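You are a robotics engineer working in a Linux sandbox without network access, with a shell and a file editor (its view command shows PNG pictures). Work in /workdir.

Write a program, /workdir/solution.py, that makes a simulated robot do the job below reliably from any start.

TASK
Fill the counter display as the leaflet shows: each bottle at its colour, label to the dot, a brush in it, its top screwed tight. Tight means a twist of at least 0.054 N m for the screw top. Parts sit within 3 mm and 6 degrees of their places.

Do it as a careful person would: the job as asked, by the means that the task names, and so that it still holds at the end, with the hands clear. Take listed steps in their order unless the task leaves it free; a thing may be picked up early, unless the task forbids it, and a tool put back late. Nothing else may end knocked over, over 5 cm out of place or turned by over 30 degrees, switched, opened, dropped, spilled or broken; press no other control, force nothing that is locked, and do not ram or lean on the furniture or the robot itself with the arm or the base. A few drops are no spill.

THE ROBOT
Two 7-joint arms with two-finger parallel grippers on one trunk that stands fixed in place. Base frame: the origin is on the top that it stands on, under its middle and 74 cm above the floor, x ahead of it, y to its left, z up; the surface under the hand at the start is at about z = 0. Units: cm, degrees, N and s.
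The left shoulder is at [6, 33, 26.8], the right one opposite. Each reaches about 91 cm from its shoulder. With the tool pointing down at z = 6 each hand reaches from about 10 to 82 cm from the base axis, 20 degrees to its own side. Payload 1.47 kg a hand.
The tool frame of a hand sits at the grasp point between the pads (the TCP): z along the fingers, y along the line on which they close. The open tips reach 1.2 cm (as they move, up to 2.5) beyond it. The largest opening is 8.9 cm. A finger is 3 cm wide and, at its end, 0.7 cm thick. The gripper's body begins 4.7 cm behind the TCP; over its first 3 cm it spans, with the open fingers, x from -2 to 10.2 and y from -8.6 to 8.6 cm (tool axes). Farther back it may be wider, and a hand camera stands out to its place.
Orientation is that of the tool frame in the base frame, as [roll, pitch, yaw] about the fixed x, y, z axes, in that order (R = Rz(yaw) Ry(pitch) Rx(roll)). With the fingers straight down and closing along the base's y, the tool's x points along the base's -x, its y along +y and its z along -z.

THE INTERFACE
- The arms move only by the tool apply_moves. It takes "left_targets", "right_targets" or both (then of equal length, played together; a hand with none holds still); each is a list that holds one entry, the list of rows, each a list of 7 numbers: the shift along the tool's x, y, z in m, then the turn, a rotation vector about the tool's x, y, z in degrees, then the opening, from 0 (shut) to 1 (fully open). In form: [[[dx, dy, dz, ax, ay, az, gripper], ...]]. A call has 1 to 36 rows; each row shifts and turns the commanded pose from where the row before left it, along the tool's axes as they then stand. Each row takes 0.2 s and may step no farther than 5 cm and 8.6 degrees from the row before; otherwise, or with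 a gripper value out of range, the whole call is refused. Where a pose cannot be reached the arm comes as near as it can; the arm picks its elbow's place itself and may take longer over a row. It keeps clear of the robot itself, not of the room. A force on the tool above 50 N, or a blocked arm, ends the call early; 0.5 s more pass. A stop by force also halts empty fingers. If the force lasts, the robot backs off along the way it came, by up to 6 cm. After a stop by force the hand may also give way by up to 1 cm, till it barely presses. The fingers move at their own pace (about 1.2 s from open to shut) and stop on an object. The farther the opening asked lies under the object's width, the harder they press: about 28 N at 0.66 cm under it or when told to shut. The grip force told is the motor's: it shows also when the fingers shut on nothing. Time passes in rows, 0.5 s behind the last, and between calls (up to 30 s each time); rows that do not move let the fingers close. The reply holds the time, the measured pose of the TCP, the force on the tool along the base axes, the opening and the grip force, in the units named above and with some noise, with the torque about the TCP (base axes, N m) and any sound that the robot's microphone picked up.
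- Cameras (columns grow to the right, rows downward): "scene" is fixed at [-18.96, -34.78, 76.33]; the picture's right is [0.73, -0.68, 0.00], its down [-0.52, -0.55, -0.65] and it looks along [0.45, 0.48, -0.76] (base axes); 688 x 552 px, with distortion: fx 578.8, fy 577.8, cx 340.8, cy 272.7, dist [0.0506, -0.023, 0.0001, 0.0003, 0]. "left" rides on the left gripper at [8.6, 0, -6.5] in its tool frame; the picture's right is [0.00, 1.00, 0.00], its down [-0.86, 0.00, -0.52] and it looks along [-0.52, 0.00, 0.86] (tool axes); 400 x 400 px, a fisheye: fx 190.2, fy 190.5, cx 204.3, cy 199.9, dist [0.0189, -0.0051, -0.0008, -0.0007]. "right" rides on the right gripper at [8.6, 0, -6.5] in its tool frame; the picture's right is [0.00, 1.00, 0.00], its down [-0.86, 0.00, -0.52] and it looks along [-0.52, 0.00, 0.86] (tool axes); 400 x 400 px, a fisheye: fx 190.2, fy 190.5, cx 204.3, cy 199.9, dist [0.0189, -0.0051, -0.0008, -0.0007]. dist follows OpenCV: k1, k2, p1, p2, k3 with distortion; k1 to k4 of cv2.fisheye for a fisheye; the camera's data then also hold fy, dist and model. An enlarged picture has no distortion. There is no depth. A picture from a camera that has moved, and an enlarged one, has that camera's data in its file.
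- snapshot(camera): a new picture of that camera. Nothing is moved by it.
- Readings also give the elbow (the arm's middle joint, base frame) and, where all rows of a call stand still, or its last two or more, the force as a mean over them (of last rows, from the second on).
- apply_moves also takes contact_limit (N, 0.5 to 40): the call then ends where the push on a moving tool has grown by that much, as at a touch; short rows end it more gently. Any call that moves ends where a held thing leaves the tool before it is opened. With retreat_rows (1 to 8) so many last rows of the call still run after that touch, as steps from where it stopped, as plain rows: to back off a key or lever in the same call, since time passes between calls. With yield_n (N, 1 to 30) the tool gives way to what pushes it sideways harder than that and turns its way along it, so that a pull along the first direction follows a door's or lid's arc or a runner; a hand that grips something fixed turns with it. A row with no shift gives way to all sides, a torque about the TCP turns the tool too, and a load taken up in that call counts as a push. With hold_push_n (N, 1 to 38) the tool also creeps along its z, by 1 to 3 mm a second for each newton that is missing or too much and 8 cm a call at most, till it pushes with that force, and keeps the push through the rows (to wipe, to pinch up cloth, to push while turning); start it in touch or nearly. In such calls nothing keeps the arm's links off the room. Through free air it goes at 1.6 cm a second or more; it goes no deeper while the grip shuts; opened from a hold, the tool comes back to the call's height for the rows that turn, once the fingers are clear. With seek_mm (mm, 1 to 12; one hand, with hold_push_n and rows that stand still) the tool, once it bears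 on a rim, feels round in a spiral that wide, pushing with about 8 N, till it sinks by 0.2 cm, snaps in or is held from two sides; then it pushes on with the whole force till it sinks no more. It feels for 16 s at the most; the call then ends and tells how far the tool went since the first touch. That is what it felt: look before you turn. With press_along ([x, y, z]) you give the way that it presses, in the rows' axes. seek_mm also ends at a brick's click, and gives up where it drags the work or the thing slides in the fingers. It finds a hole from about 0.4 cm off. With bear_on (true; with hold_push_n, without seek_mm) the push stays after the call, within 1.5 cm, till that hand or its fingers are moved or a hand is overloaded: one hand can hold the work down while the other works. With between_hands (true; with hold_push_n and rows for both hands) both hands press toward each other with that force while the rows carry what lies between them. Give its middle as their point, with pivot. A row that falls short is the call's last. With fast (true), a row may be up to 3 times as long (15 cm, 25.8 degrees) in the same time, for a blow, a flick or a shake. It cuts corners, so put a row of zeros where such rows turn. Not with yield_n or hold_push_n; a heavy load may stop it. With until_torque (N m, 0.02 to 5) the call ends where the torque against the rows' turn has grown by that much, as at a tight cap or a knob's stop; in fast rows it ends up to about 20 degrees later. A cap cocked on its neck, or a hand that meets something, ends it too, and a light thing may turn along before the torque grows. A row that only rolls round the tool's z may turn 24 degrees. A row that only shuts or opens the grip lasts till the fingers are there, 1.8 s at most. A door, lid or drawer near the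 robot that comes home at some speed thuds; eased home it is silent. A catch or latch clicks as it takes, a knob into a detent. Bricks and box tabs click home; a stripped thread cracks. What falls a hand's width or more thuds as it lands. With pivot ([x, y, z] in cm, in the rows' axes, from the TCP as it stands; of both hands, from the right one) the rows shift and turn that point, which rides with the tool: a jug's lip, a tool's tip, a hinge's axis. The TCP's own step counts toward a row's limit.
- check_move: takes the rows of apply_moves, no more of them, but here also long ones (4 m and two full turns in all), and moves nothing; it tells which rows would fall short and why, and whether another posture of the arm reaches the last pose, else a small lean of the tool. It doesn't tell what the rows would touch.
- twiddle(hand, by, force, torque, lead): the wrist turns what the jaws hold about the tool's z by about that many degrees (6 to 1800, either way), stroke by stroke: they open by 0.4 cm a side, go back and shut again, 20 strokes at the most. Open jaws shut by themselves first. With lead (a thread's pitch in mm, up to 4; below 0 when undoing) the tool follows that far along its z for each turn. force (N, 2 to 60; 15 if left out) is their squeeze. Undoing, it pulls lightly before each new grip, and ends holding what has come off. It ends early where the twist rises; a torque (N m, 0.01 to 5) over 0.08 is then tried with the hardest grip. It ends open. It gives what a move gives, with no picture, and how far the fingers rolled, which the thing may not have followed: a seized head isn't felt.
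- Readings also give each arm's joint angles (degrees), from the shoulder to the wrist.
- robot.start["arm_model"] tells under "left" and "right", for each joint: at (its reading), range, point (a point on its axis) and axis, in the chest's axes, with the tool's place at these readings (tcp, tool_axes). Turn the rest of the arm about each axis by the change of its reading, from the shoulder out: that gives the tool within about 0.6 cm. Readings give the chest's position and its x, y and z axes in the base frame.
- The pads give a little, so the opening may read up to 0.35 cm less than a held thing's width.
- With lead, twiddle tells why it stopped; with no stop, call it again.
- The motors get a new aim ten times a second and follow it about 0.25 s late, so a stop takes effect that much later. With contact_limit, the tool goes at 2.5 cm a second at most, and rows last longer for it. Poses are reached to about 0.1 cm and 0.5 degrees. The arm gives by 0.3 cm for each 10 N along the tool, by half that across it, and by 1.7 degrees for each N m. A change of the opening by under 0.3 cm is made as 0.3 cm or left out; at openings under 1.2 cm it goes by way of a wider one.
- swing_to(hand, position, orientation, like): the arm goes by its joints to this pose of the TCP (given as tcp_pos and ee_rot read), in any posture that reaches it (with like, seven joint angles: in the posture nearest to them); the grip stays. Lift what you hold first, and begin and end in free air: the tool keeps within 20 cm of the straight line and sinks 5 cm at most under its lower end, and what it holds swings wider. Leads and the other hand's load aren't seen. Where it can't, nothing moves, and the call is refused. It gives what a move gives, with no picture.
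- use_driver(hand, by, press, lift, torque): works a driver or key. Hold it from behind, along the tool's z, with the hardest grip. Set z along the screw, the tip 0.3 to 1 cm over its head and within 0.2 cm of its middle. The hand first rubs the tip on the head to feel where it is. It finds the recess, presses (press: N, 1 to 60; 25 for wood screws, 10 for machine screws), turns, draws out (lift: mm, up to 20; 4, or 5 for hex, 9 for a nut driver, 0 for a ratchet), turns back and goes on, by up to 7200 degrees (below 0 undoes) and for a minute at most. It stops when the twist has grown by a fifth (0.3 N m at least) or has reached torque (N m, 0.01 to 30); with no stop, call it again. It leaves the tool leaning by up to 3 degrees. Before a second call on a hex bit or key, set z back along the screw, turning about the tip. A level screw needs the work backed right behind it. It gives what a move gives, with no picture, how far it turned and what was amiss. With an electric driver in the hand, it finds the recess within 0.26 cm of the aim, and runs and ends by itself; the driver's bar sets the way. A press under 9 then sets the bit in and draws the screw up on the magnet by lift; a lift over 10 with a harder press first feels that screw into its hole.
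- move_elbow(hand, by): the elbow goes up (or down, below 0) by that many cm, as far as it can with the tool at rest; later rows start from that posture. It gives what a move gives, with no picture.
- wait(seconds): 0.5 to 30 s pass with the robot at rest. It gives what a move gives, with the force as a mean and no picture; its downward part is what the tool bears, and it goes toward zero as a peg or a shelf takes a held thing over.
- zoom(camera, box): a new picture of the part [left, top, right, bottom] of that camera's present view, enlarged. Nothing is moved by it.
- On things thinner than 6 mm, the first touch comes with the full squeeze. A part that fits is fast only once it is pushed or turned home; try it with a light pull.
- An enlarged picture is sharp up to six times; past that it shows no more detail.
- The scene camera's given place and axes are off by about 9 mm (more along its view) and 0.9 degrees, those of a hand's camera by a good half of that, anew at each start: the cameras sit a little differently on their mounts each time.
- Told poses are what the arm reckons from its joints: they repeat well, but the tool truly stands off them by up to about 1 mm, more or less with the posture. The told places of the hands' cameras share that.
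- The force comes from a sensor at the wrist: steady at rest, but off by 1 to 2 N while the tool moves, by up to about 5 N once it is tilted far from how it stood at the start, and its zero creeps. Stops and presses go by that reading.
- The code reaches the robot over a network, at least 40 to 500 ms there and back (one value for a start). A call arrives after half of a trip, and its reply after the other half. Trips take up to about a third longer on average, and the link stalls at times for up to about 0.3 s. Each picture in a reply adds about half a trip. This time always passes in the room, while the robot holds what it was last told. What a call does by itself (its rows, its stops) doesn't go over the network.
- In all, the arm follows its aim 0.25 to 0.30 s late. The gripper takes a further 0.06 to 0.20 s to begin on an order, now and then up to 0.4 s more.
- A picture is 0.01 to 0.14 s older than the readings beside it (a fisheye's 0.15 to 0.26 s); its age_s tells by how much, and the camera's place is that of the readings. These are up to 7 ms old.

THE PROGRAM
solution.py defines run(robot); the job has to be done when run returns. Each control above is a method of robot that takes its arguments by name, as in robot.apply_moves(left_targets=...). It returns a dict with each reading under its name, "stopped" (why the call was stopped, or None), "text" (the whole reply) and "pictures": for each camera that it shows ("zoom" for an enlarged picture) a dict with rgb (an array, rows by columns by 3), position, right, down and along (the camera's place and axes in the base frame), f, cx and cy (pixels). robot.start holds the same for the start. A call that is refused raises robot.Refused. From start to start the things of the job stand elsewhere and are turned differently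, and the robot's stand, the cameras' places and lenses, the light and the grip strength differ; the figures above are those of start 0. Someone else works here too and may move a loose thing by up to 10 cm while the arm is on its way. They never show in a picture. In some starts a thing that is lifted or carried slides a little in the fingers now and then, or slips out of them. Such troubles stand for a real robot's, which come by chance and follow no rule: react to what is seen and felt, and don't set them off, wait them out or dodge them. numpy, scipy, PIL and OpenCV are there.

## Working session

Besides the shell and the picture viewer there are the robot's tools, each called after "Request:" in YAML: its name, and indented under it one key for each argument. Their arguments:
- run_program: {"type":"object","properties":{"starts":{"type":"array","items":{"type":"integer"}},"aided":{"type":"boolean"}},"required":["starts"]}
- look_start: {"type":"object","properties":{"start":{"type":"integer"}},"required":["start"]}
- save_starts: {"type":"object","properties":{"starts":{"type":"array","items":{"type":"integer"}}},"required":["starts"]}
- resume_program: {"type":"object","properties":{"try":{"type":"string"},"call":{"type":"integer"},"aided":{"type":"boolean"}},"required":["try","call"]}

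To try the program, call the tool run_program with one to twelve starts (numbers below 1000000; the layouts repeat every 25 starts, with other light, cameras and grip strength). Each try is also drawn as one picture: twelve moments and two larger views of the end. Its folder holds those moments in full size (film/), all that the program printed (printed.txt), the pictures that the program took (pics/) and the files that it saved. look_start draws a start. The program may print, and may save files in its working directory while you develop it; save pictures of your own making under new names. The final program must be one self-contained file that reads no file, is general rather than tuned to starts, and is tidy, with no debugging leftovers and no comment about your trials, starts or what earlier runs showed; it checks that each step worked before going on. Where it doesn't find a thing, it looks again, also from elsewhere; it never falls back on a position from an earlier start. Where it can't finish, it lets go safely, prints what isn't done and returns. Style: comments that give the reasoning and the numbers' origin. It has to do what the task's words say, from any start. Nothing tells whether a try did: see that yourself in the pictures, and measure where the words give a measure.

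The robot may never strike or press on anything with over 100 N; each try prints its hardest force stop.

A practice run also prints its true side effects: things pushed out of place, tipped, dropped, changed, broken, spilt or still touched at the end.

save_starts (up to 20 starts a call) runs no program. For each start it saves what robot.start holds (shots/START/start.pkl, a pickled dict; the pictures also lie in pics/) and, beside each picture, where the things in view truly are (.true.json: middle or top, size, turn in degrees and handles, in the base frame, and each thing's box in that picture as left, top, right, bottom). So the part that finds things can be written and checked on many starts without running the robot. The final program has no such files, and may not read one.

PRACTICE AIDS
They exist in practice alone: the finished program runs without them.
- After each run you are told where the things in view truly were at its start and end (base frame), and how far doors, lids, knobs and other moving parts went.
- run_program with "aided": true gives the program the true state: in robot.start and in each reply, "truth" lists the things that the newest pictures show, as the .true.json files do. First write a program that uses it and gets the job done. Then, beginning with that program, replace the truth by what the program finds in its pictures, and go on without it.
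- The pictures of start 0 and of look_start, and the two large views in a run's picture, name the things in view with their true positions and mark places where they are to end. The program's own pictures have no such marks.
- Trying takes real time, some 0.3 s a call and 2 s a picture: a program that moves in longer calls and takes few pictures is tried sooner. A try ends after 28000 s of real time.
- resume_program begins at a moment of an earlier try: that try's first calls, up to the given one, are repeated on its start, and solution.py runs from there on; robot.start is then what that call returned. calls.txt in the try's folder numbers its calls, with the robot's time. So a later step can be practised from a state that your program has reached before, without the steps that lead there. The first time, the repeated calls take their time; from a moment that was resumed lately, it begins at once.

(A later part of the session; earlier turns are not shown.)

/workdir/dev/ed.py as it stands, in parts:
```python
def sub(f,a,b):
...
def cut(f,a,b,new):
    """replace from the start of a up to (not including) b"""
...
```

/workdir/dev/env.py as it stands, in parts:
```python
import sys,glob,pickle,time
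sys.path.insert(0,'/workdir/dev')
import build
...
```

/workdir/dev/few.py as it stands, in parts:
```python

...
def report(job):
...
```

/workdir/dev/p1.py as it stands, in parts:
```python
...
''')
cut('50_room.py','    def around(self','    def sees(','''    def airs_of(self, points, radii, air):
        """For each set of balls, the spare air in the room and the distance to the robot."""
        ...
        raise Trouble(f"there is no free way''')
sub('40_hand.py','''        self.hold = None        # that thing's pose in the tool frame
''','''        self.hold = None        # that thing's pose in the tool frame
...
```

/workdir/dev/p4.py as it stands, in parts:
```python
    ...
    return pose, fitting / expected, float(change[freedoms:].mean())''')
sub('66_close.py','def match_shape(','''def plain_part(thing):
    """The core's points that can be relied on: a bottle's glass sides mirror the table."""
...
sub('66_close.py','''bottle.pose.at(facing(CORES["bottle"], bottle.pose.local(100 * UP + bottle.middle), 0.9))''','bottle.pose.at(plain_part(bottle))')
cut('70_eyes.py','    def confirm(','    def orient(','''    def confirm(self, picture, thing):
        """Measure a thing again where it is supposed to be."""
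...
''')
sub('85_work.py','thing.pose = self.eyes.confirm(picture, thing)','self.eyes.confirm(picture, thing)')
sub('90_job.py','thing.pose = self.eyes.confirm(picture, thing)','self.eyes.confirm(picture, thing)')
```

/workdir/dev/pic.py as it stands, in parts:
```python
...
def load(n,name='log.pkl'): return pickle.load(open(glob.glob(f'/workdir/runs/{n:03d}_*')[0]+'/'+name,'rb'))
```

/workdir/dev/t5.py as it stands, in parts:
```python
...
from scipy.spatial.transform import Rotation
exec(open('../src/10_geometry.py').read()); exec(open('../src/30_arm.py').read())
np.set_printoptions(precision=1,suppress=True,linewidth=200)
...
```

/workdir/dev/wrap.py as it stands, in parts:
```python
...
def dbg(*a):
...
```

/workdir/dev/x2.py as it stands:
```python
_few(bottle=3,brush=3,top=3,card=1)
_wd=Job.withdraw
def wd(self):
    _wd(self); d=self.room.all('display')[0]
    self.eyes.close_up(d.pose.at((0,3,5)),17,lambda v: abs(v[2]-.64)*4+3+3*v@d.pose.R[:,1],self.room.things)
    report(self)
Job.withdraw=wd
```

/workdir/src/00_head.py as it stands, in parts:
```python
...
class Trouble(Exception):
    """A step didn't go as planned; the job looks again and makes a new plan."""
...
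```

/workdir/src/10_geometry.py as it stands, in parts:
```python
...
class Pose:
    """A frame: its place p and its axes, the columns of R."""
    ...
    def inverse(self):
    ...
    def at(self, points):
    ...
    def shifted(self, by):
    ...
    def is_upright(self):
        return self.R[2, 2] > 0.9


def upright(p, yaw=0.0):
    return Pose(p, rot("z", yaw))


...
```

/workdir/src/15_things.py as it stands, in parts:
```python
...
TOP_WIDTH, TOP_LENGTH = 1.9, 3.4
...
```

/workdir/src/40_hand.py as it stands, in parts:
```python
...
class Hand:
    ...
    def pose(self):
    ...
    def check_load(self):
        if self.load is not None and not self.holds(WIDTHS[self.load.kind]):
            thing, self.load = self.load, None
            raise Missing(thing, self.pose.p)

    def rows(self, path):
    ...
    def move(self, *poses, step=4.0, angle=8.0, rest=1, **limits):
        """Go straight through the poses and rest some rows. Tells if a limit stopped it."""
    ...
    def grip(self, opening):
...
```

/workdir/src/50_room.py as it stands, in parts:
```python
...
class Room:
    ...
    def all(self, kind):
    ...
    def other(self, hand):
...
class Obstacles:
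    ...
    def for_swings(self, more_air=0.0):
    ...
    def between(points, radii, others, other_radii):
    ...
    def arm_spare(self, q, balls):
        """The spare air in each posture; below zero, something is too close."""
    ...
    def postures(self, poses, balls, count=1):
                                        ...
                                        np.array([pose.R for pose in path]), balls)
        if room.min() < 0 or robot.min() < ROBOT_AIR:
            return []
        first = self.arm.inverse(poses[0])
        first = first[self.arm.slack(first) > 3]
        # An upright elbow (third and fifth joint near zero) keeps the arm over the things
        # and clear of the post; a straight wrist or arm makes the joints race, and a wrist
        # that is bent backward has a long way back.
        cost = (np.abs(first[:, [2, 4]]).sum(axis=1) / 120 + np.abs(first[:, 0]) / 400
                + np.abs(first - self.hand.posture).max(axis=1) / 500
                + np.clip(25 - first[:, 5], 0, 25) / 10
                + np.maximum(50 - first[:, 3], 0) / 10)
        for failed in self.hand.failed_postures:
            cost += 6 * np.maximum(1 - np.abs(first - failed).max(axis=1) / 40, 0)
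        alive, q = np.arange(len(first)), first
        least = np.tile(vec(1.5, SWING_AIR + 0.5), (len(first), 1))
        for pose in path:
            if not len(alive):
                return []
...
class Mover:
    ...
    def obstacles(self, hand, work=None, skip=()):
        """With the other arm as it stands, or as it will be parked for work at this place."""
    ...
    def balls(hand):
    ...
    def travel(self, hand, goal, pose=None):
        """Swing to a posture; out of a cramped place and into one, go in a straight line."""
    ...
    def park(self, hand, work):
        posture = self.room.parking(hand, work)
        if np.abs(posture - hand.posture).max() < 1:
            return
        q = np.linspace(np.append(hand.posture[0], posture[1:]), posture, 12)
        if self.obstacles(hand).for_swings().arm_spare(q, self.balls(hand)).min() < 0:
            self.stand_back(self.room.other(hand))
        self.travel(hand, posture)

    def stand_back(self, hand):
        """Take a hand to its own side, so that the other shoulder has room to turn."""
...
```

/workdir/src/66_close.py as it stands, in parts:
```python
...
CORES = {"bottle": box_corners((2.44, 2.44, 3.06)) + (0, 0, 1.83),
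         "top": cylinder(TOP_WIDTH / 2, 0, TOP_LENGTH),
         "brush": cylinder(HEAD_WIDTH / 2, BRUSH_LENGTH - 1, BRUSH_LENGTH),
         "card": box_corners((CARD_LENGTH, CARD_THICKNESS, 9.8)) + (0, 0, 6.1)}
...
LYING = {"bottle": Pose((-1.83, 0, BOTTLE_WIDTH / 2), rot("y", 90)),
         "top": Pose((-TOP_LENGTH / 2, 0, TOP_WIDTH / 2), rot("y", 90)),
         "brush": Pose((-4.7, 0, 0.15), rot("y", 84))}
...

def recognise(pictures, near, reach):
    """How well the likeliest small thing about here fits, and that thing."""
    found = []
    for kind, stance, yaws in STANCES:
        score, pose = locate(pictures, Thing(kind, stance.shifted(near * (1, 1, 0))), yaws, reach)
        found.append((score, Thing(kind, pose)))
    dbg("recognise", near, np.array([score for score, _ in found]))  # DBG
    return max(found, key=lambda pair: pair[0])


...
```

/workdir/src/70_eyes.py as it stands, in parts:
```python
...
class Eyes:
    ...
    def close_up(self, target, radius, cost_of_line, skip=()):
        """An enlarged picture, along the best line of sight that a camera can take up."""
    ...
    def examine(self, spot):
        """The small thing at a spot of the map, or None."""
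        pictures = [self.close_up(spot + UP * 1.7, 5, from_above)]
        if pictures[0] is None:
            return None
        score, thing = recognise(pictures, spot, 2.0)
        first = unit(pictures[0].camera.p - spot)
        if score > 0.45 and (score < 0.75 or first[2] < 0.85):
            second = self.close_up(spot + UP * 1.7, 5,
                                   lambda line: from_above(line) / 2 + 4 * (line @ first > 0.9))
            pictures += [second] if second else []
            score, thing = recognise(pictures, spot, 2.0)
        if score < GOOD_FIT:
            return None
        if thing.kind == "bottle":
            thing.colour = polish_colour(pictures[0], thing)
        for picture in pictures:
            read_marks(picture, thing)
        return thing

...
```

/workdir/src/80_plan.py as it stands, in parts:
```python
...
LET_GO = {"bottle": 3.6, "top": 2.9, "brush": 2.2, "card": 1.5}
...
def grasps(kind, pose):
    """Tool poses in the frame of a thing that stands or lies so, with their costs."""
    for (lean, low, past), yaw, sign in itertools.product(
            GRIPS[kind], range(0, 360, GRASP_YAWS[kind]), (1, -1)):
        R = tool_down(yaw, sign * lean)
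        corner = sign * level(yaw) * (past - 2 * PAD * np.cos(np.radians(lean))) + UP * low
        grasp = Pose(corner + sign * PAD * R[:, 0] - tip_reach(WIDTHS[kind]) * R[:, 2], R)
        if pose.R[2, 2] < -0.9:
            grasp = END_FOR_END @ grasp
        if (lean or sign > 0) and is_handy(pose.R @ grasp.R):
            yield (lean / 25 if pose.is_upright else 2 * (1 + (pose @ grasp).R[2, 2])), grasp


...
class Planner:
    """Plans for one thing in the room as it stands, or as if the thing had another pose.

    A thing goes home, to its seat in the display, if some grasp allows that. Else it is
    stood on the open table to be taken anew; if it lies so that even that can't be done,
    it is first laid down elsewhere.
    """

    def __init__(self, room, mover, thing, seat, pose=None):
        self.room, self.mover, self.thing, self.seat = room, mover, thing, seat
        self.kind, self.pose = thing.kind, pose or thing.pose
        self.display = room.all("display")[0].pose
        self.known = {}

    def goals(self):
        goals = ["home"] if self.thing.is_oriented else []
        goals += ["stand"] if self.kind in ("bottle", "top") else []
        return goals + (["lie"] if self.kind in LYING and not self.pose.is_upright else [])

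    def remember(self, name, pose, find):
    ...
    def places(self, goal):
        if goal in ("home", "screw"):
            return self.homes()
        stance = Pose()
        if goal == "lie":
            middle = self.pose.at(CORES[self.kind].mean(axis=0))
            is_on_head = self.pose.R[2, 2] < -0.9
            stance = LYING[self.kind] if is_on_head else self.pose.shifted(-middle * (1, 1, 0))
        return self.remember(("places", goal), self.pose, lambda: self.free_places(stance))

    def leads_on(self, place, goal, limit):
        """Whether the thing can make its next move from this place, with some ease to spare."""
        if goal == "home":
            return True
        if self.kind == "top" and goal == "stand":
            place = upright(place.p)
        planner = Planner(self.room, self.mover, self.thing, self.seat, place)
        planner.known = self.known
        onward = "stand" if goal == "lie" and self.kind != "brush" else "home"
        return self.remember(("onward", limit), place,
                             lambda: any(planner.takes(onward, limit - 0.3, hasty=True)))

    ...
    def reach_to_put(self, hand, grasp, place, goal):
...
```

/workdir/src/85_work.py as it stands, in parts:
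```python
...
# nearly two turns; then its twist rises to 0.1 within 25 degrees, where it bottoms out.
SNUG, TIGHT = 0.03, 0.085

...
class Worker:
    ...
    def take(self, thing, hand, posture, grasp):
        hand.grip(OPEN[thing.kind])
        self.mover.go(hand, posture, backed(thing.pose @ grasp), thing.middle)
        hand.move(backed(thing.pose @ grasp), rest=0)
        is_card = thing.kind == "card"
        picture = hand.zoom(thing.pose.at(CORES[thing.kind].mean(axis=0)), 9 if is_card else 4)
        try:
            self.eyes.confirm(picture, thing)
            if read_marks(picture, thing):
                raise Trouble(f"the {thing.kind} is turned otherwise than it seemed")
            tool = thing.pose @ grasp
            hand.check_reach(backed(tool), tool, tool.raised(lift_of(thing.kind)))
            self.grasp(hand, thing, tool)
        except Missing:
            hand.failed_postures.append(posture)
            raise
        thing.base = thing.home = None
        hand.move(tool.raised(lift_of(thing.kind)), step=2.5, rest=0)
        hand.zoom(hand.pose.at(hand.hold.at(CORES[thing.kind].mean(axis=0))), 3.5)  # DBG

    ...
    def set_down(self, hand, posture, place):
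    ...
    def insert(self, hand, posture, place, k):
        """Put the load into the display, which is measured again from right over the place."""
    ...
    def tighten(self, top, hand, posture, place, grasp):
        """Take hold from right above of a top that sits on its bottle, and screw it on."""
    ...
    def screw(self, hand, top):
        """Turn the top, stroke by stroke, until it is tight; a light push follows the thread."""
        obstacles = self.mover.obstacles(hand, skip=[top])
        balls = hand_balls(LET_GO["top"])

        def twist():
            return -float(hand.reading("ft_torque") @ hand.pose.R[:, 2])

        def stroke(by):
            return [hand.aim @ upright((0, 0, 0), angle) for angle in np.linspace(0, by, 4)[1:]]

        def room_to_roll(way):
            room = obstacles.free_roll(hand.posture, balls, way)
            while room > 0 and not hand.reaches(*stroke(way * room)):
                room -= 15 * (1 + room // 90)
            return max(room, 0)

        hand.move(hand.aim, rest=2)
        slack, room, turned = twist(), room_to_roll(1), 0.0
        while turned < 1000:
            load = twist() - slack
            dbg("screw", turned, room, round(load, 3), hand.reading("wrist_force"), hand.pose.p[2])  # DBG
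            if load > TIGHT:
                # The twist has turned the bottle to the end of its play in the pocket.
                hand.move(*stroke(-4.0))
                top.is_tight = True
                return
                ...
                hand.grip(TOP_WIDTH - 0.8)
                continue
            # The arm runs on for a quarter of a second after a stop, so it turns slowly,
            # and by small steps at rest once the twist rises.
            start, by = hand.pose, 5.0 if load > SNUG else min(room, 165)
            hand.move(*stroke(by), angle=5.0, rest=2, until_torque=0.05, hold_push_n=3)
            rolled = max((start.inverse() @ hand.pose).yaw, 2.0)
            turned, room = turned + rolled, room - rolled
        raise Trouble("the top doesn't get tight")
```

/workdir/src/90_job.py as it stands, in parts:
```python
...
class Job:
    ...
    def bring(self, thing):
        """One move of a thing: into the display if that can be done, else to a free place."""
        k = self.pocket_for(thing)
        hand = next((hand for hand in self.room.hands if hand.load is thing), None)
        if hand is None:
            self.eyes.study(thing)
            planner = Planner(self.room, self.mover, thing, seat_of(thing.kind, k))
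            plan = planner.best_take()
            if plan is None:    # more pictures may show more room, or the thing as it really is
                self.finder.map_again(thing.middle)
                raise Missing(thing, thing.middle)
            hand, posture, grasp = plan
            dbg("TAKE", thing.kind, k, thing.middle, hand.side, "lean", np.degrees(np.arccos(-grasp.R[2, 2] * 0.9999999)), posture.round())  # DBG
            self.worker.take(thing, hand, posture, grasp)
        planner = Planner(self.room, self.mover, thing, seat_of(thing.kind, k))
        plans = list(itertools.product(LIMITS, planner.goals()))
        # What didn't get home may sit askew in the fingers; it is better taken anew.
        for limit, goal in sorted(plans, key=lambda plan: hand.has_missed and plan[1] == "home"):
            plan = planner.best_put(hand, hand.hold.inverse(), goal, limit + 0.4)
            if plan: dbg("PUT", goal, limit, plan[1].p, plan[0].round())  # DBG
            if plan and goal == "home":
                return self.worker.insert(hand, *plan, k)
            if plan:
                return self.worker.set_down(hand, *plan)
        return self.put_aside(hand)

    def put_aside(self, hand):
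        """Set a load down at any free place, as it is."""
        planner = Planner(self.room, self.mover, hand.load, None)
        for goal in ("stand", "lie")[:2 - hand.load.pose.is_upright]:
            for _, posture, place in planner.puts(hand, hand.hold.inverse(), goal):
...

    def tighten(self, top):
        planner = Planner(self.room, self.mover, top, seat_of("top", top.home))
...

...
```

```bash
cd /workdir/dev; cat ed.py; cat > /tmp/e.py <<'E'
import sys; sys.path.insert(0,'/workdir/dev')
from ed import *
f='85_work.py'
cut(f,'        hand.move(hand.aim, rest=2)\n        slack, room, turned','''        raise Trouble("the top doesn't get tight")''','''        hand.move(hand.aim, rest=4)
        slack, room, turned = twist(), room_to_roll(1), 0.0
        twists = None   # those read after each small step, once a stroke has met resistance
        while turned < 1000 and len(twists or []) < 12:
            if room < 10:
                hand.grip(LET_GO["top"])
                room = room_to_roll(-1)
                if room < 30:
                    raise Trouble("there is no room to turn the top")
                hand.move(*stroke(-room), angle=23.5, rest=4)
                slack = twist()
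                hand.grip(TOP_WIDTH - 0.8)
            start = hand.pose
            if twists is None:
                # A light push follows the thread. The arm runs on for a quarter of a second
                # after a stop, so it turns slowly.
                if hand.move(*stroke(min(room, 165)), angle=5.0, rest=0, until_torque=0.05,
                             hold_push_n=3):
                    twists = [0.0]
            else:
                hand.move(hand.aim @ upright((0, 0, 0), 4.0), rest=3)
                twists.append(twist() - slack)
                if np.mean(twists[-2:]) > TIGHT:
                    dbg("screw tight", turned, np.array(twists))  # DBG
                    # The twist has turned the bottle to the end of its play in the pocket.
                    hand.move(*stroke(-4.0))
                    top.is_tight = True
                    return
                if len(twists) > 5 and max(twists[-3:]) < SNUG:
                    dbg("screw false alarm", turned, np.array(twists))  # DBG
                    twists = None
            rolled = max((start.inverse() @ hand.pose).yaw, 2.0)
            turned, room = turned + rolled, room - rolled
        dbg("screw fails", turned, np.array(twists or []))  # DBG
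''')
sub(f,'"""Turn the top, stroke by stroke, until it is tight; a light push follows the thread."""','"""Turn the top, stroke by stroke, and at last by small steps, until it is tight."""')
sub(f,'SNUG, TIGHT = 0.03, 0.085','SNUG, TIGHT = 0.03, 0.075')
f='50_room.py'
sub(f,'''        if self.obstacles(hand).for_swings().arm_spare(q, self.balls(hand)).min() < 0:
            self.stand_back(self.room.other(hand))
        self.travel(hand, posture)
''','''        if self.obstacles(hand).for_swings().arm_spare(q, self.balls(hand)).min() >= 0:
            with contextlib.suppress(Trouble):
                return self.travel(hand, posture)
        self.stand_back(self.room.other(hand))
        return self.travel(hand, posture)
''')
sub(f,'''        if np.abs(posture - hand.posture).max() < 1:
            return
''','''        if np.abs(posture - hand.posture).max() < 1:
            return None
''')
sub(f,'''        cost = (np.abs(first[:, [2, 4]]).sum(axis=1) / 120 + np.abs(first[:, 0]) / 400
''','''        cost = (np.abs(first[:, [2, 4]]).sum(axis=1) / 120 + np.abs(first[:, 0]) / 400
                + np.maximum(np.abs(first[:, 2]) - 55, 0) / 40
''')
f='80_plan.py'
sub(f,'''        return goals + (["lie"] if self.kind in LYING and not self.pose.is_upright else [])
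''','''        goals += ["lie"] if self.pose.is_inverted else []
        return goals + ([] if self.pose.is_upright else ["shift"])
''')
cut(f,'        stance = Pose()\n        if goal == "lie":','        return self.remember(("places", goal)','''        middle = self.pose.at(CORES[self.kind].mean(axis=0))
        stance = {"stand": Pose(), "lie": LYING.get(self.kind),
                  "shift": self.pose.shifted(-middle * (1, 1, 0))}[goal]
''')
sub(f,'''        onward = "stand" if goal == "lie" and self.kind != "brush" else "home"
''','''        onward = "home" if place.is_upright or self.kind == "brush" else "stand"
        onward = "lie" if place.is_inverted else onward
''')
sub(f,'        if pose.R[2, 2] < -0.9:\n','        if pose.is_inverted:\n')
sub(f,'''    stood on the open table to be taken anew; if it lies so that even that can't be done,
    it is first laid down elsewhere.
''','''    stood on the open table to be taken anew. If even that can't be done, it is first
    shifted to a better place; a top that stands on its head has to lie in between.
''')
sub('10_geometry.py','''        return self.R[2, 2] > 0.9
''','''        return self.R[2, 2] > 0.9

    @property
    def is_inverted(self):
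        return self.R[2, 2] < -0.9
''')
sub('90_job.py','''        for goal in ("stand", "lie")[:2 - hand.load.pose.is_upright]:''','''        for goal in ("stand", "shift") if hand.load.kind in ("bottle", "top") else ("shift",):''')
E
python3 /tmp/e.py; cd ../src; grep -n "screw fails" -A3 85_work.py; grep -n 'goal == "lie"\|"lie"' *.py; cat 20_picture.py 65_map.py
```

```text
def sub(f,a,b):
    f='/workdir/src/'+f; s=open(f).read(); assert s.count(a)==1,(f,a,s.count(a)); open(f,'w').write(s.replace(a,b))
def cut(f,a,b,new):
    """replace from the start of a up to (not including) b"""
    f='/workdir/src/'+f; s=open(f).read(); assert s.count(a)==1,(f,a,s.count(a)); i=s.index(a); j=s.index(b,i+1) if b else len(s); open(f,'w').write(s[:i]+new+s[j:])
291:        dbg("screw fails", turned, np.array(twists or []))  # DBG
292-        raise Trouble("the top doesn't get tight")
293-
80_plan.py:70:        goals += ["lie"] if self.pose.is_inverted else []
80_plan.py:112:        stance = {"stand": Pose(), "lie": LYING.get(self.kind),
80_plan.py:125:        onward = "lie" if place.is_inverted else onward
# ======================================================================================
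# Pictures
# ======================================================================================

# A hand camera's told place and axes (right, down, along) in the tool frame.
CAMERA_PLACE = vec(8.6, 0.0, -6.5)
CAMERA_AXES = rot("y", -31.13) @ rot("z", 90.0)

# The tints (see Picture.tint) of the green table and of grey under the room's light.
TABLE_TINT, GREY_TINT = vec(0.21, 0.06), vec(0.03, 0.15)


class Mount:
    """How a camera really sits on its hand: its place, and its turn from the told axes."""

    def __init__(self):
        self.place, self.twist = CAMERA_PLACE.copy(), np.zeros(3)


class Picture:
    """A hand camera's picture, whole (a fisheye) or enlarged (a pinhole)."""

    def __init__(self, data, tool, mount):
        self.rgb, self.tool, self.mount = data["rgb"], tool, mount
        self.focal = vec(data["f"], data.get("fy", data["f"]))
        self.middle = vec(data["cx"], data["cy"])
        self.fisheye = data["dist"] if data.get("model") == "fisheye" else None
        u, _, vt = np.linalg.svd(vec(data["right"], data["down"], data["along"]).T)
        self.told_axes = u @ vt

    @property
    def camera(self):
        """The camera's pose. The told axes have more digits than the tool's reading."""
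        tool_axes = self.told_axes @ CAMERA_AXES.T
        return Pose(self.tool.p + tool_axes @ self.mount.place,
                    self.told_axes @ turn(self.mount.twist))

    def pixels(self, v):
        """The pixels at which directions in the camera's frame appear."""
        if self.fisheye is None:
            return v[..., :2] / np.maximum(v[..., 2:], 1e-3) * self.focal + self.middle
        side = np.hypot(v[..., 0], v[..., 1]) + 1e-9
        angle = np.minimum(np.arctan2(side, v[..., 2]), 1.6)
        bent = angle * np.polyval([*self.fisheye[::-1], 1.0], angle * angle)
        return v[..., :2] * (bent / side)[..., None] * self.focal + self.middle

    def project(self, points):
        return self.pixels(self.camera.local(points))

    def inside(self, pixels, border=1):
        size = vec(*self.rgb.shape[1::-1])
        return np.all((pixels >= border) & (pixels <= size - 1 - border), axis=-1)

    def read(self, image, pixels):
        """Interpolated values of an image of this picture's size; zero outside it."""
        flat = pixels.reshape(-1, 2).astype(np.float32)
        padded = np.resize(flat, (len(flat) // 1024 + 1, 1024, 2))   # remap takes no long rows
        values = cv2.remap(image, padded, None, cv2.INTER_LINEAR)
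        values = values.reshape((-1,) + image.shape[2:])[:len(flat)]
        return values.reshape(pixels.shape[:-1] + image.shape[2:])

    def sample(self, image, points):
        return self.read(image, self.project(points))

    @cached_property
    def logs(self):
        """Logarithms of the colours: their differences don't change with the light."""
        return np.log(cv2.GaussianBlur(self.rgb.astype(np.float32), (0, 0), 0.8) + 10)

    @cached_property
    def tint(self):
        """Per pixel, how green and how warm it is."""
        red, green, blue = cv2.split(self.logs)
        return np.dstack([green - (red + blue) / 2, red - blue])

    @cached_property
    def table(self):
        """The table's tint and brightness here; each picture has a colour cast of its own."""
        tint, bright = self.tint[::3, ::3], self.logs[::3, ::3, 1]
        like = (norm((tint - TABLE_TINT) / (0.1, 0.4)) < 1) & (bright > 3.8)
        if like.mean() < 0.02:
            return TABLE_TINT, float(np.median(bright))
        return np.median(tint[like], axis=0), float(np.median(bright[like]))

    def unlike(self, tint):
        """0 on a ground of this tint, in light or shade, and 1 on other colours or grey."""
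        off = norm((self.tint - tint) / (0.2, 0.5))
        return np.clip((off - 0.2) / 0.6, 0, 1).astype(np.float32)

    @cached_property
    def tinted(self):
        return self.unlike(self.table[0])

    @cached_property
    def apart(self):
        """As tinted, for whole pictures: a small green thing shows mainly by being dark."""
        bright, weight = self.logs[..., 1], self.bare + 1e-3
        around = cv2.GaussianBlur(bright * weight, (0, 0), 8) / cv2.GaussianBlur(weight, (0, 0), 8)
        return np.maximum(self.tinted, np.clip((np.abs(around - bright) - 0.15) / 0.35, 0, 1))

    @cached_property
    def bare(self):
        """1 where the table's tint is seen for certain; dark pixels have no sure tint."""
        bare = (self.tinted < 0.4) & (self.logs[..., 1] > 3.5)
        return cv2.morphologyEx(np.uint8(bare), cv2.MORPH_OPEN, np.ones((3, 3))).astype(np.float32)

    @cached_property
    def wood(self):
        """1 well inside the warm tint of wood; the margin drops the leaflet's small prints."""
        green, warm = cv2.split(np.float32(self.tint - self.table[0] + TABLE_TINT))
        wood = (warm > 0.45) & (green < 0.17) & (self.logs[..., 1] > 3.6)
        wood = cv2.morphologyEx(np.uint8(wood), cv2.MORPH_OPEN, np.ones((11, 11)))
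        return cv2.erode(wood, np.ones((5, 5))).astype(np.float32)

    @cached_property
    def white(self):
        """The weakest colour, as a share of the brightest white in the picture."""
        weakest = cv2.GaussianBlur(self.rgb.min(axis=2).astype(np.float32), (0, 0), 0.7)
        return weakest / max(np.percentile(weakest, 99.5), 1.0)


# ======================================================================================
# A map of the table from many whole pictures
# ======================================================================================

class TableMap:
    """Where something stands: a place that looks bare from a few sides is empty."""

    PITCH = 0.33

    def __init__(self, pictures, xs=(-12, 56), ys=(-95, 95)):
        self.points = grid(np.arange(*xs, self.PITCH), np.arange(*ys, self.PITCH), [0])[:, :, 0]
        # Lying tops show at the lower level, and white bottles best at the upper one.
        self.sharp, self.low = self.level(pictures, 1.0)
        _, self.high = self.level(pictures, 2.4)

    def level(self, pictures, z):
        """The least that any view shows, and the mean of the three tenths that show least."""
        views = np.full((len(pictures) + 1,) + self.points.shape[:2], np.nan, np.float32)
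        for view, picture in zip(views, pictures):
            v = picture.camera.local(self.points + UP * z)
            seen = (v[..., 2] > 0.52 * norm(v)) & (norm(v) < 62)
            view[seen] = picture.read(picture.apart, picture.pixels(v[seen]))
        count = np.maximum(np.isfinite(views).sum(axis=0) * 3 // 10, 1)
        sums = np.cumsum(np.sort(np.nan_to_num(views, nan=1.0), axis=0), axis=0)
        return sums[0], np.take_along_axis(sums, count[None] - 1, axis=0)[0] / count

    def explained(self, things, margin):
        """The cells that belong to the robot or to one of these things."""
        solids = Solids(FIXTURES + [box for thing in things for box in thing.boxes()])
        return np.array([np.minimum(solids.distance(row + UP), solids.distance(row + 3 * UP))
                         for row in self.points]) < margin

    def find_block(self, kind, things, near=None, reach=None):
        """The pose of the rack or of the card's rest, by its footprint; or None."""
        half = vec(*SHAPES[kind][0][1][:2]) / 2
        # Less one, so that the space beyond the map counts as filled.
        unexplained = np.minimum(1.5 * self.sharp, 1) * ~self.explained(things, 0.6) - 1
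        kernel = patch((0, 0), half[0] + 3.5, self.PITCH, 0)

        def scores(yaw):
            local = kernel @ rot("z", yaw)
            rim = within(local, 0, half + 1.7) & ~within(local, 0, half + 0.3)
            return correlate(unexplained, contrast(within(local, 0, half), rim))

        score, pose = best_place(self.points, scores, range(-180, 0, 2), near, reach)
        dbg("block", kind, score, pose.p, pose.yaw)  # DBG
        return pose if score > 0.62 else None

    def spots(self, things):
        """Scores and places of small things that aren't among these, the likeliest first."""
        there = np.maximum(self.low, self.high) * ~self.explained(things, 0.7)
        radius = norm(patch((0, 0), 3.4, self.PITCH, 0))
        score = correlate(there - 1, contrast(radius < 0.95, (radius > 2.4) & (radius < 3.4)))
        # The table's edges and the furniture are no small things.
        disc = np.uint8(radius < 3.4)
        broad = cv2.morphologyEx(np.uint8(there > 0.5), cv2.MORPH_OPEN, disc, borderValue=1)
        score *= 1 - 0.7 * cv2.dilate(broad, np.ones((9, 9)))
        peaks = (score == ndimage.maximum_filter(score, 9)) & (score > 0.12)
        return sorted(zip(score[peaks], self.points[peaks]), key=lambda spot: -spot[0])
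```

```bash
cd /workdir/dev; cat > /tmp/e.py <<'E'
import sys; sys.path.insert(0,'/workdir/dev')
from ed import *
f='90_job.py'
cut(f,'        return self.put_aside(hand)\n','    def tighten(self, top):','''        self.put_back(hand)
        raise Trouble(f"there is no way on for the {thing.kind}")

    def put_back(self, hand):
        """Set a load down where it was taken from."""
        planner, place = Planner(self.room, self.mover, hand.load, None), hand.load.pose
        _, posture = planner.reach_to_put(hand, hand.hold.inverse(), place, "back")
        if posture is None:
            raise Trouble(f"there is no way back for the {hand.load.kind}")
        self.worker.set_down(hand, posture, place)

''')
sub(f,'self.put_aside(hand)','self.put_back(hand)')
sub('85_work.py','        thing.base = thing.home = None\n','')
sub('40_hand.py','''            thing, self.load = self.load, None
''','''            thing, self.load = self.load, None
            thing.base = None
''')
f='66_close.py'
sub(f,'''    return max(found, key=lambda pair: pair[0])
''','''    # From above, a standing bottle looks much like a lying one, which is far less likely.
    return max(found, key=lambda pair: pair[0] - 0.08 * is_toppled(pair[1]))
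''')
sub(f,'''def recognise(pictures''','''def is_toppled(thing):
    return thing.kind != "top" and not thing.pose.is_upright


def recognise(pictures''')
sub('70_eyes.py','if score > 0.45 and (score < 0.75 or first[2] < 0.85):','if score > 0.45 and (score < 0.75 or first[2] < 0.85 or is_toppled(thing)):')
E
python3 /tmp/e.py; cat > full.py <<'E'
_wd=Job.withdraw
def wd(self):
    _wd(self); d=self.room.all('display')[0]
    self.eyes.close_up(d.pose.at((0,3,5)),17,lambda v: abs(v[2]-.64)*4+3+3*v@d.pose.R[:,1],self.room.things)
    report(self); _wd(self)
Job.withdraw=wd
E
python3 build.py dev few.py x2.py; sed -i 's/_few(bottle=3,brush=3,top=3,card=1)/_few(bottle=2,brush=2,top=2,card=1)/' x2.py; python3 build.py dev few.py x2.py
```

```text
2560 lines
2560 lines
```

Request:
run_program:
  starts: [0,7,14,3]
  aided: true

```text
start 0: the program ran to its end; ended at 578 s after 396 calls; force stops 0; side effects: none; picture: runs/027_start0/film.png
truly, at the start (base frame, cm): counter display middle [27.2, 20.8, 1.1], turned -135.0 degrees; square bottle middle [25.1, 67.2, 2.5], turned -108.0 degrees; bottle brush insert middle [19.5, -2.2, 3.4], turned -57.0 degrees; square bottle middle [0.6, -14.2, 2.5], turned -24.0 degrees; bottle brush insert middle [21.4, -5.2, 3.4], turned -57.0 degrees; square bottle middle [38.0, 52.0, 2.5], turned -110.0 degrees; bottle brush insert middle [23.3, -8.1, 3.4], turned -57.0 degrees; square bottle middle [11.8, 56.5, 2.5], turned -119.0 degrees; bottle brush insert middle [22.9, -0.1, 3.4], turned -57.0 degrees; square bottle middle [43.8, 57.1, 2.5], turned 94.0 degrees; bottle brush insert middle [24.8, -3.0, 3.4], turned -57.0 degrees; square bottle middle [17.6, -14.8, 2.5], turned -111.0 degrees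; bottle brush insert middle [26.6, -6.0, 3.4], turned -57.0 degrees; header card middle [37.8, -7.2, 6.1], turned -87.0 degrees; screw top middle [13.1, 43.3, 1.7], turned -76.0 degrees; screw top middle [21.1, 50.8, 1.0], turned 136.0 degrees
truly, at the end (base frame, cm): counter display middle [27.2, 20.8, 1.1], turned -135.0 degrees; square bottle middle [25.1, 67.2, 2.5], turned -108.0 degrees; bottle brush insert middle [19.5, -2.2, 3.4], turned -57.0 degrees; square bottle middle [32.5, 26.1, 3.7], turned -135.0 degrees; bottle brush insert middle [21.4, -5.2, 3.4], turned -57.0 degrees; square bottle middle [28.9, 22.5, 3.7], turned -134.0 degrees; bottle brush insert middle [23.3, -8.1, 3.4], turned -57.0 degrees; square bottle middle [11.8, 56.5, 2.5], turned -119.0 degrees; square bottle middle [43.8, 57.1, 2.5], turned 94.0 degrees; square bottle middle [17.6, -14.8, 2.5], turned -111.0 degrees; bottle brush insert middle [26.6, -5.9, 3.4], turned -57.0 degrees; header card middle [37.8, -7.2, 6.1], turned -87.0 degrees; screw top middle [13.1, 43.3, 1.7], turned -76.0 degrees; screw top middle [28.9, 22.5, 6.7], turned -67.0 degrees; screw top middle [32.5, 26.1, 7.2], turned -71.0 degrees; screw top middle [21.0, 45.0, 1.7], turned -68.0 degrees
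Traceback (most recent call last):
  File "solution.py", line 2511, in run
    try: main(robot)
         ~~~~^^^^^^^
  File "solution.py", line 2468, in run
    job.do()
    ~~~~~~^^
  File "solution.py", line 2537, in do
    STEPS[kind]=n; self.step(kind)
                   ~~~~~~~~~^^^^^^
  File "solution.py", line 2426, in step
    self.bring(thing)
    ~~~~~~~~~~^^^^^^^
  File "solution.py", line 2355, in bring
    k = self.pocket_for(thing)
  File "solution.py", line 2347, in pocket_for
    return free[0]
           ~~~~^^^
IndexError: list index out of range

start 7: the program ran to its end; ended at 906 s after 588 calls; force stops 0; side effects: none; picture: runs/027_start7/film.png
truly, at the start (base frame, cm): counter display middle [19.1, 8.2, 1.1], turned -88.0 degrees; bottle brush insert middle [19.7, -15.1, 3.4], turned -95.0 degrees; square bottle middle [5.2, -24.0, 2.5], turned 110.0 degrees; bottle brush insert middle [19.4, -18.6, 3.4], turned -95.0 degrees; square bottle middle [44.4, 36.7, 2.5], turned 7.0 degrees; bottle brush insert middle [19.1, -22.1, 3.4], turned -95.0 degrees; square bottle middle [19.6, 47.6, 2.5], turned -100.0 degrees; bottle brush insert middle [23.7, -15.4, 3.4], turned -95.0 degrees; square bottle middle [26.6, 55.6, 2.5], turned -54.0 degrees; bottle brush insert middle [23.4, -18.9, 3.4], turned -95.0 degrees; square bottle middle [26.9, -33.1, 2.5], turned -34.0 degrees; bottle brush insert middle [23.1, -22.4, 3.4], turned -95.0 degrees; header card middle [32.2, -12.1, 6.1], turned -87.0 degrees; screw top middle [28.3, 24.6, 1.7], turned -72.0 degrees; screw top middle [17.1, 31.0, 1.0], turned 82.0 degrees; screw top middle [37.4, 22.6, 1.7], turned -90.0 degrees
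truly, at the end (base frame, cm): counter display middle [19.1, 8.2, 1.1], turned -88.0 degrees; square bottle middle [18.8, 20.7, 3.7], turned -88.0 degrees; square bottle middle [5.2, -24.0, 2.5], turned 110.0 degrees; bottle brush insert middle [19.4, -18.5, 3.4], turned -94.0 degrees; square bottle middle [44.4, 36.7, 2.5], turned 7.0 degrees; bottle brush insert middle [19.1, -22.0, 3.4], turned -94.0 degrees; square bottle middle [19.2, 5.7, 3.7], turned -87.0 degrees; square bottle middle [26.6, 55.6, 2.5], turned -54.0 degrees; bottle brush insert middle [23.3, -18.8, 3.4], turned -94.0 degrees; square bottle middle [26.9, -33.1, 2.5], turned -34.0 degrees; bottle brush insert middle [23.1, -22.3, 3.4], turned -94.0 degrees; header card middle [23.3, 8.4, 6.3], turned -89.0 degrees; screw top middle [18.8, 20.7, 6.7], turned -90.0 degrees; screw top middle [17.1, 31.0, 1.0], turned 82.0 degrees; screw top middle [37.4, 22.6, 1.7], turned -90.0 degrees; screw top middle [19.2, 5.7, 6.7], turned -69.0 degrees
The display is filled.

start 14: the program ran to its end; ended at 736 s after 463 calls; force stops 0; side effects: none; picture: runs/027_start14/film.png
truly, at the start (base frame, cm): counter display middle [22.1, 13.4, 1.1], turned 9.0 degrees; square bottle middle [5.6, 62.4, 2.5], turned 84.0 degrees; bottle brush insert middle [22.6, 1.3, 3.4], turned -98.0 degrees; square bottle middle [12.3, -8.2, 2.5], turned -147.0 degrees; bottle brush insert middle [22.1, -2.1, 3.4], turned -98.0 degrees; square bottle middle [25.2, 55.0, 2.5], turned -147.0 degrees; bottle brush insert middle [21.6, -5.6, 3.4], turned -98.0 degrees; square bottle middle [9.4, 50.6, 2.5], turned 23.0 degrees; bottle brush insert middle [26.5, 0.8, 3.4], turned -98.0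 degrees; square bottle middle [33.6, 60.5, 2.5], turned 178.0 degrees; bottle brush insert middle [26.0, -2.7, 3.4], turned -98.0 degrees; square bottle middle [25.1, -15.5, 2.5], turned -5.0 degrees; bottle brush insert middle [25.5, -6.2, 3.4], turned -98.0 degrees; header card middle [34.9, -9.4, 6.1], turned -104.0 degrees; screw top middle [31.9, 28.6, 1.0], turned 99.0 degrees; screw top middle [21.3, 41.3, 1.0], turned 96.0 degrees
truly, at the end (base frame, cm): counter display middle [22.1, 13.4, 1.1], turned 9.0 degrees; square bottle middle [9.7, 11.4, 3.7], turned 10.0 degrees; square bottle middle [14.6, 12.2, 3.7], turned 9.0 degrees; bottle brush insert middle [14.6, 12.2, 4.5], turned -72.0 degrees; square bottle middle [25.2, 55.0, 2.5], turned -147.0 degrees; bottle brush insert middle [21.5, -5.7, 3.4], turned -97.0 degrees; square bottle middle [9.4, 50.6, 2.5], turned 23.0 degrees; bottle brush insert middle [26.4, 0.7, 3.4], turned -97.0 degrees; square bottle middle [33.6, 60.5, 2.5], turned 178.0 degrees; bottle brush insert middle [26.0, -2.8, 3.4], turned -97.0 degrees; square bottle middle [25.1, -15.5, 2.5], turned -5.0 degrees; bottle brush insert middle [25.5, -6.2, 3.4], turned -97.0 degrees; header card middle [34.9, -9.4, 6.1], turned -104.0 degrees; screw top middle [31.9, 28.6, 1.0], turned 99.0 degrees; screw top middle [14.6, 12.2, 7.2], turned -8.0 degrees; screw top middle [9.7, 11.4, 6.7], turned 172.0 degrees
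Traceback (most recent call last):
  File "solution.py", line 2511, in run
    try: main(robot)
         ~~~~^^^^^^^
  File "solution.py", line 2468, in run
    job.do()
    ~~~~~~^^
  File "solution.py", line 2537, in do
    STEPS[kind]=n; self.step(kind)
                   ~~~~~~~~~^^^^^^
  File "solution.py", line 2426, in step
    self.bring(thing)
    ~~~~~~~~~~^^^^^^^
  File "solution.py", line 2355, in bring
    k = self.pocket_for(thing)
  File "solution.py", line 2347, in pocket_for
    return free[0]
           ~~~~^^^
IndexError: list index out of range

start 3: the program ran to its end; ended at 1029 s after 547 calls; force stops 0; side effects: none; picture: runs/027_start3/film.png
truly, at the start (base frame, cm): counter display middle [23.5, -21.4, 1.1], turned 91.0 degrees; square bottle middle [6.8, 11.8, 2.5], turned -62.0 degrees; bottle brush insert middle [20.5, -41.5, 3.4], turned -90.0 degrees; square bottle middle [10.8, -45.5, 2.5], turned 82.0 degrees; bottle brush insert middle [20.5, -45.0, 3.4], turned -90.0 degrees; square bottle middle [38.3, -1.0, 2.5], turned 34.0 degrees; bottle brush insert middle [20.5, -48.5, 3.4], turned -90.0 degrees; square bottle middle [13.7, 15.0, 2.5], turned 54.0 degrees; bottle brush insert middle [24.5, -41.5, 3.4], turned -90.0 degrees; square bottle middle [27.5, 20.1, 2.5], turned 130.0 degrees; bottle brush insert middle [24.5, -45.0, 3.4], turned -90.0 degrees; square bottle middle [19.4, -62.5, 2.5], turned 165.0 degrees; bottle brush insert middle [24.5, -48.5, 3.4], turned -90.0 degrees; header card middle [36.0, -43.9, 6.1], turned -83.0 degrees; screw top middle [30.9, 4.0, 1.0], turned -94.0 degrees; screw top middle [10.5, -1.7, 1.7], turned -117.0 degrees
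truly, at the end (base frame, cm): counter display middle [23.0, -20.9, 1.1], turned 89.0 degrees; square bottle middle [22.9, -33.5, 3.7], turned 90.0 degrees; bottle brush insert middle [22.9, -28.5, 4.5], turned -60.0 degrees; square bottle middle [22.9, -28.5, 3.7], turned 90.0 degrees; bottle brush insert middle [20.5, -45.0, 3.4], turned -90.0 degrees; square bottle middle [38.3, -1.0, 2.5], turned 34.0 degrees; bottle brush insert middle [20.5, -48.5, 3.4], turned -90.0 degrees; square bottle middle [13.7, 15.0, 2.5], turned 54.0 degrees; bottle brush insert middle [22.9, -33.4, 4.5], turned -62.0 degrees; square bottle middle [27.5, 20.1, 2.5], turned 130.0 degrees; bottle brush insert middle [24.5, -45.0, 3.4], turned -90.0 degrees; square bottle middle [19.4, -62.5, 2.5], turned 165.0 degrees; bottle brush insert middle [24.5, -48.5, 3.4], turned -90.0 degrees; header card middle [18.8, -20.9, 6.3], turned 89.0 degrees; screw top middle [30.9, 4.0, 1.0], turned -94.0 degrees; screw top middle [22.9, -28.5, 6.7], turned -87.0 degrees
The display is filled.
```

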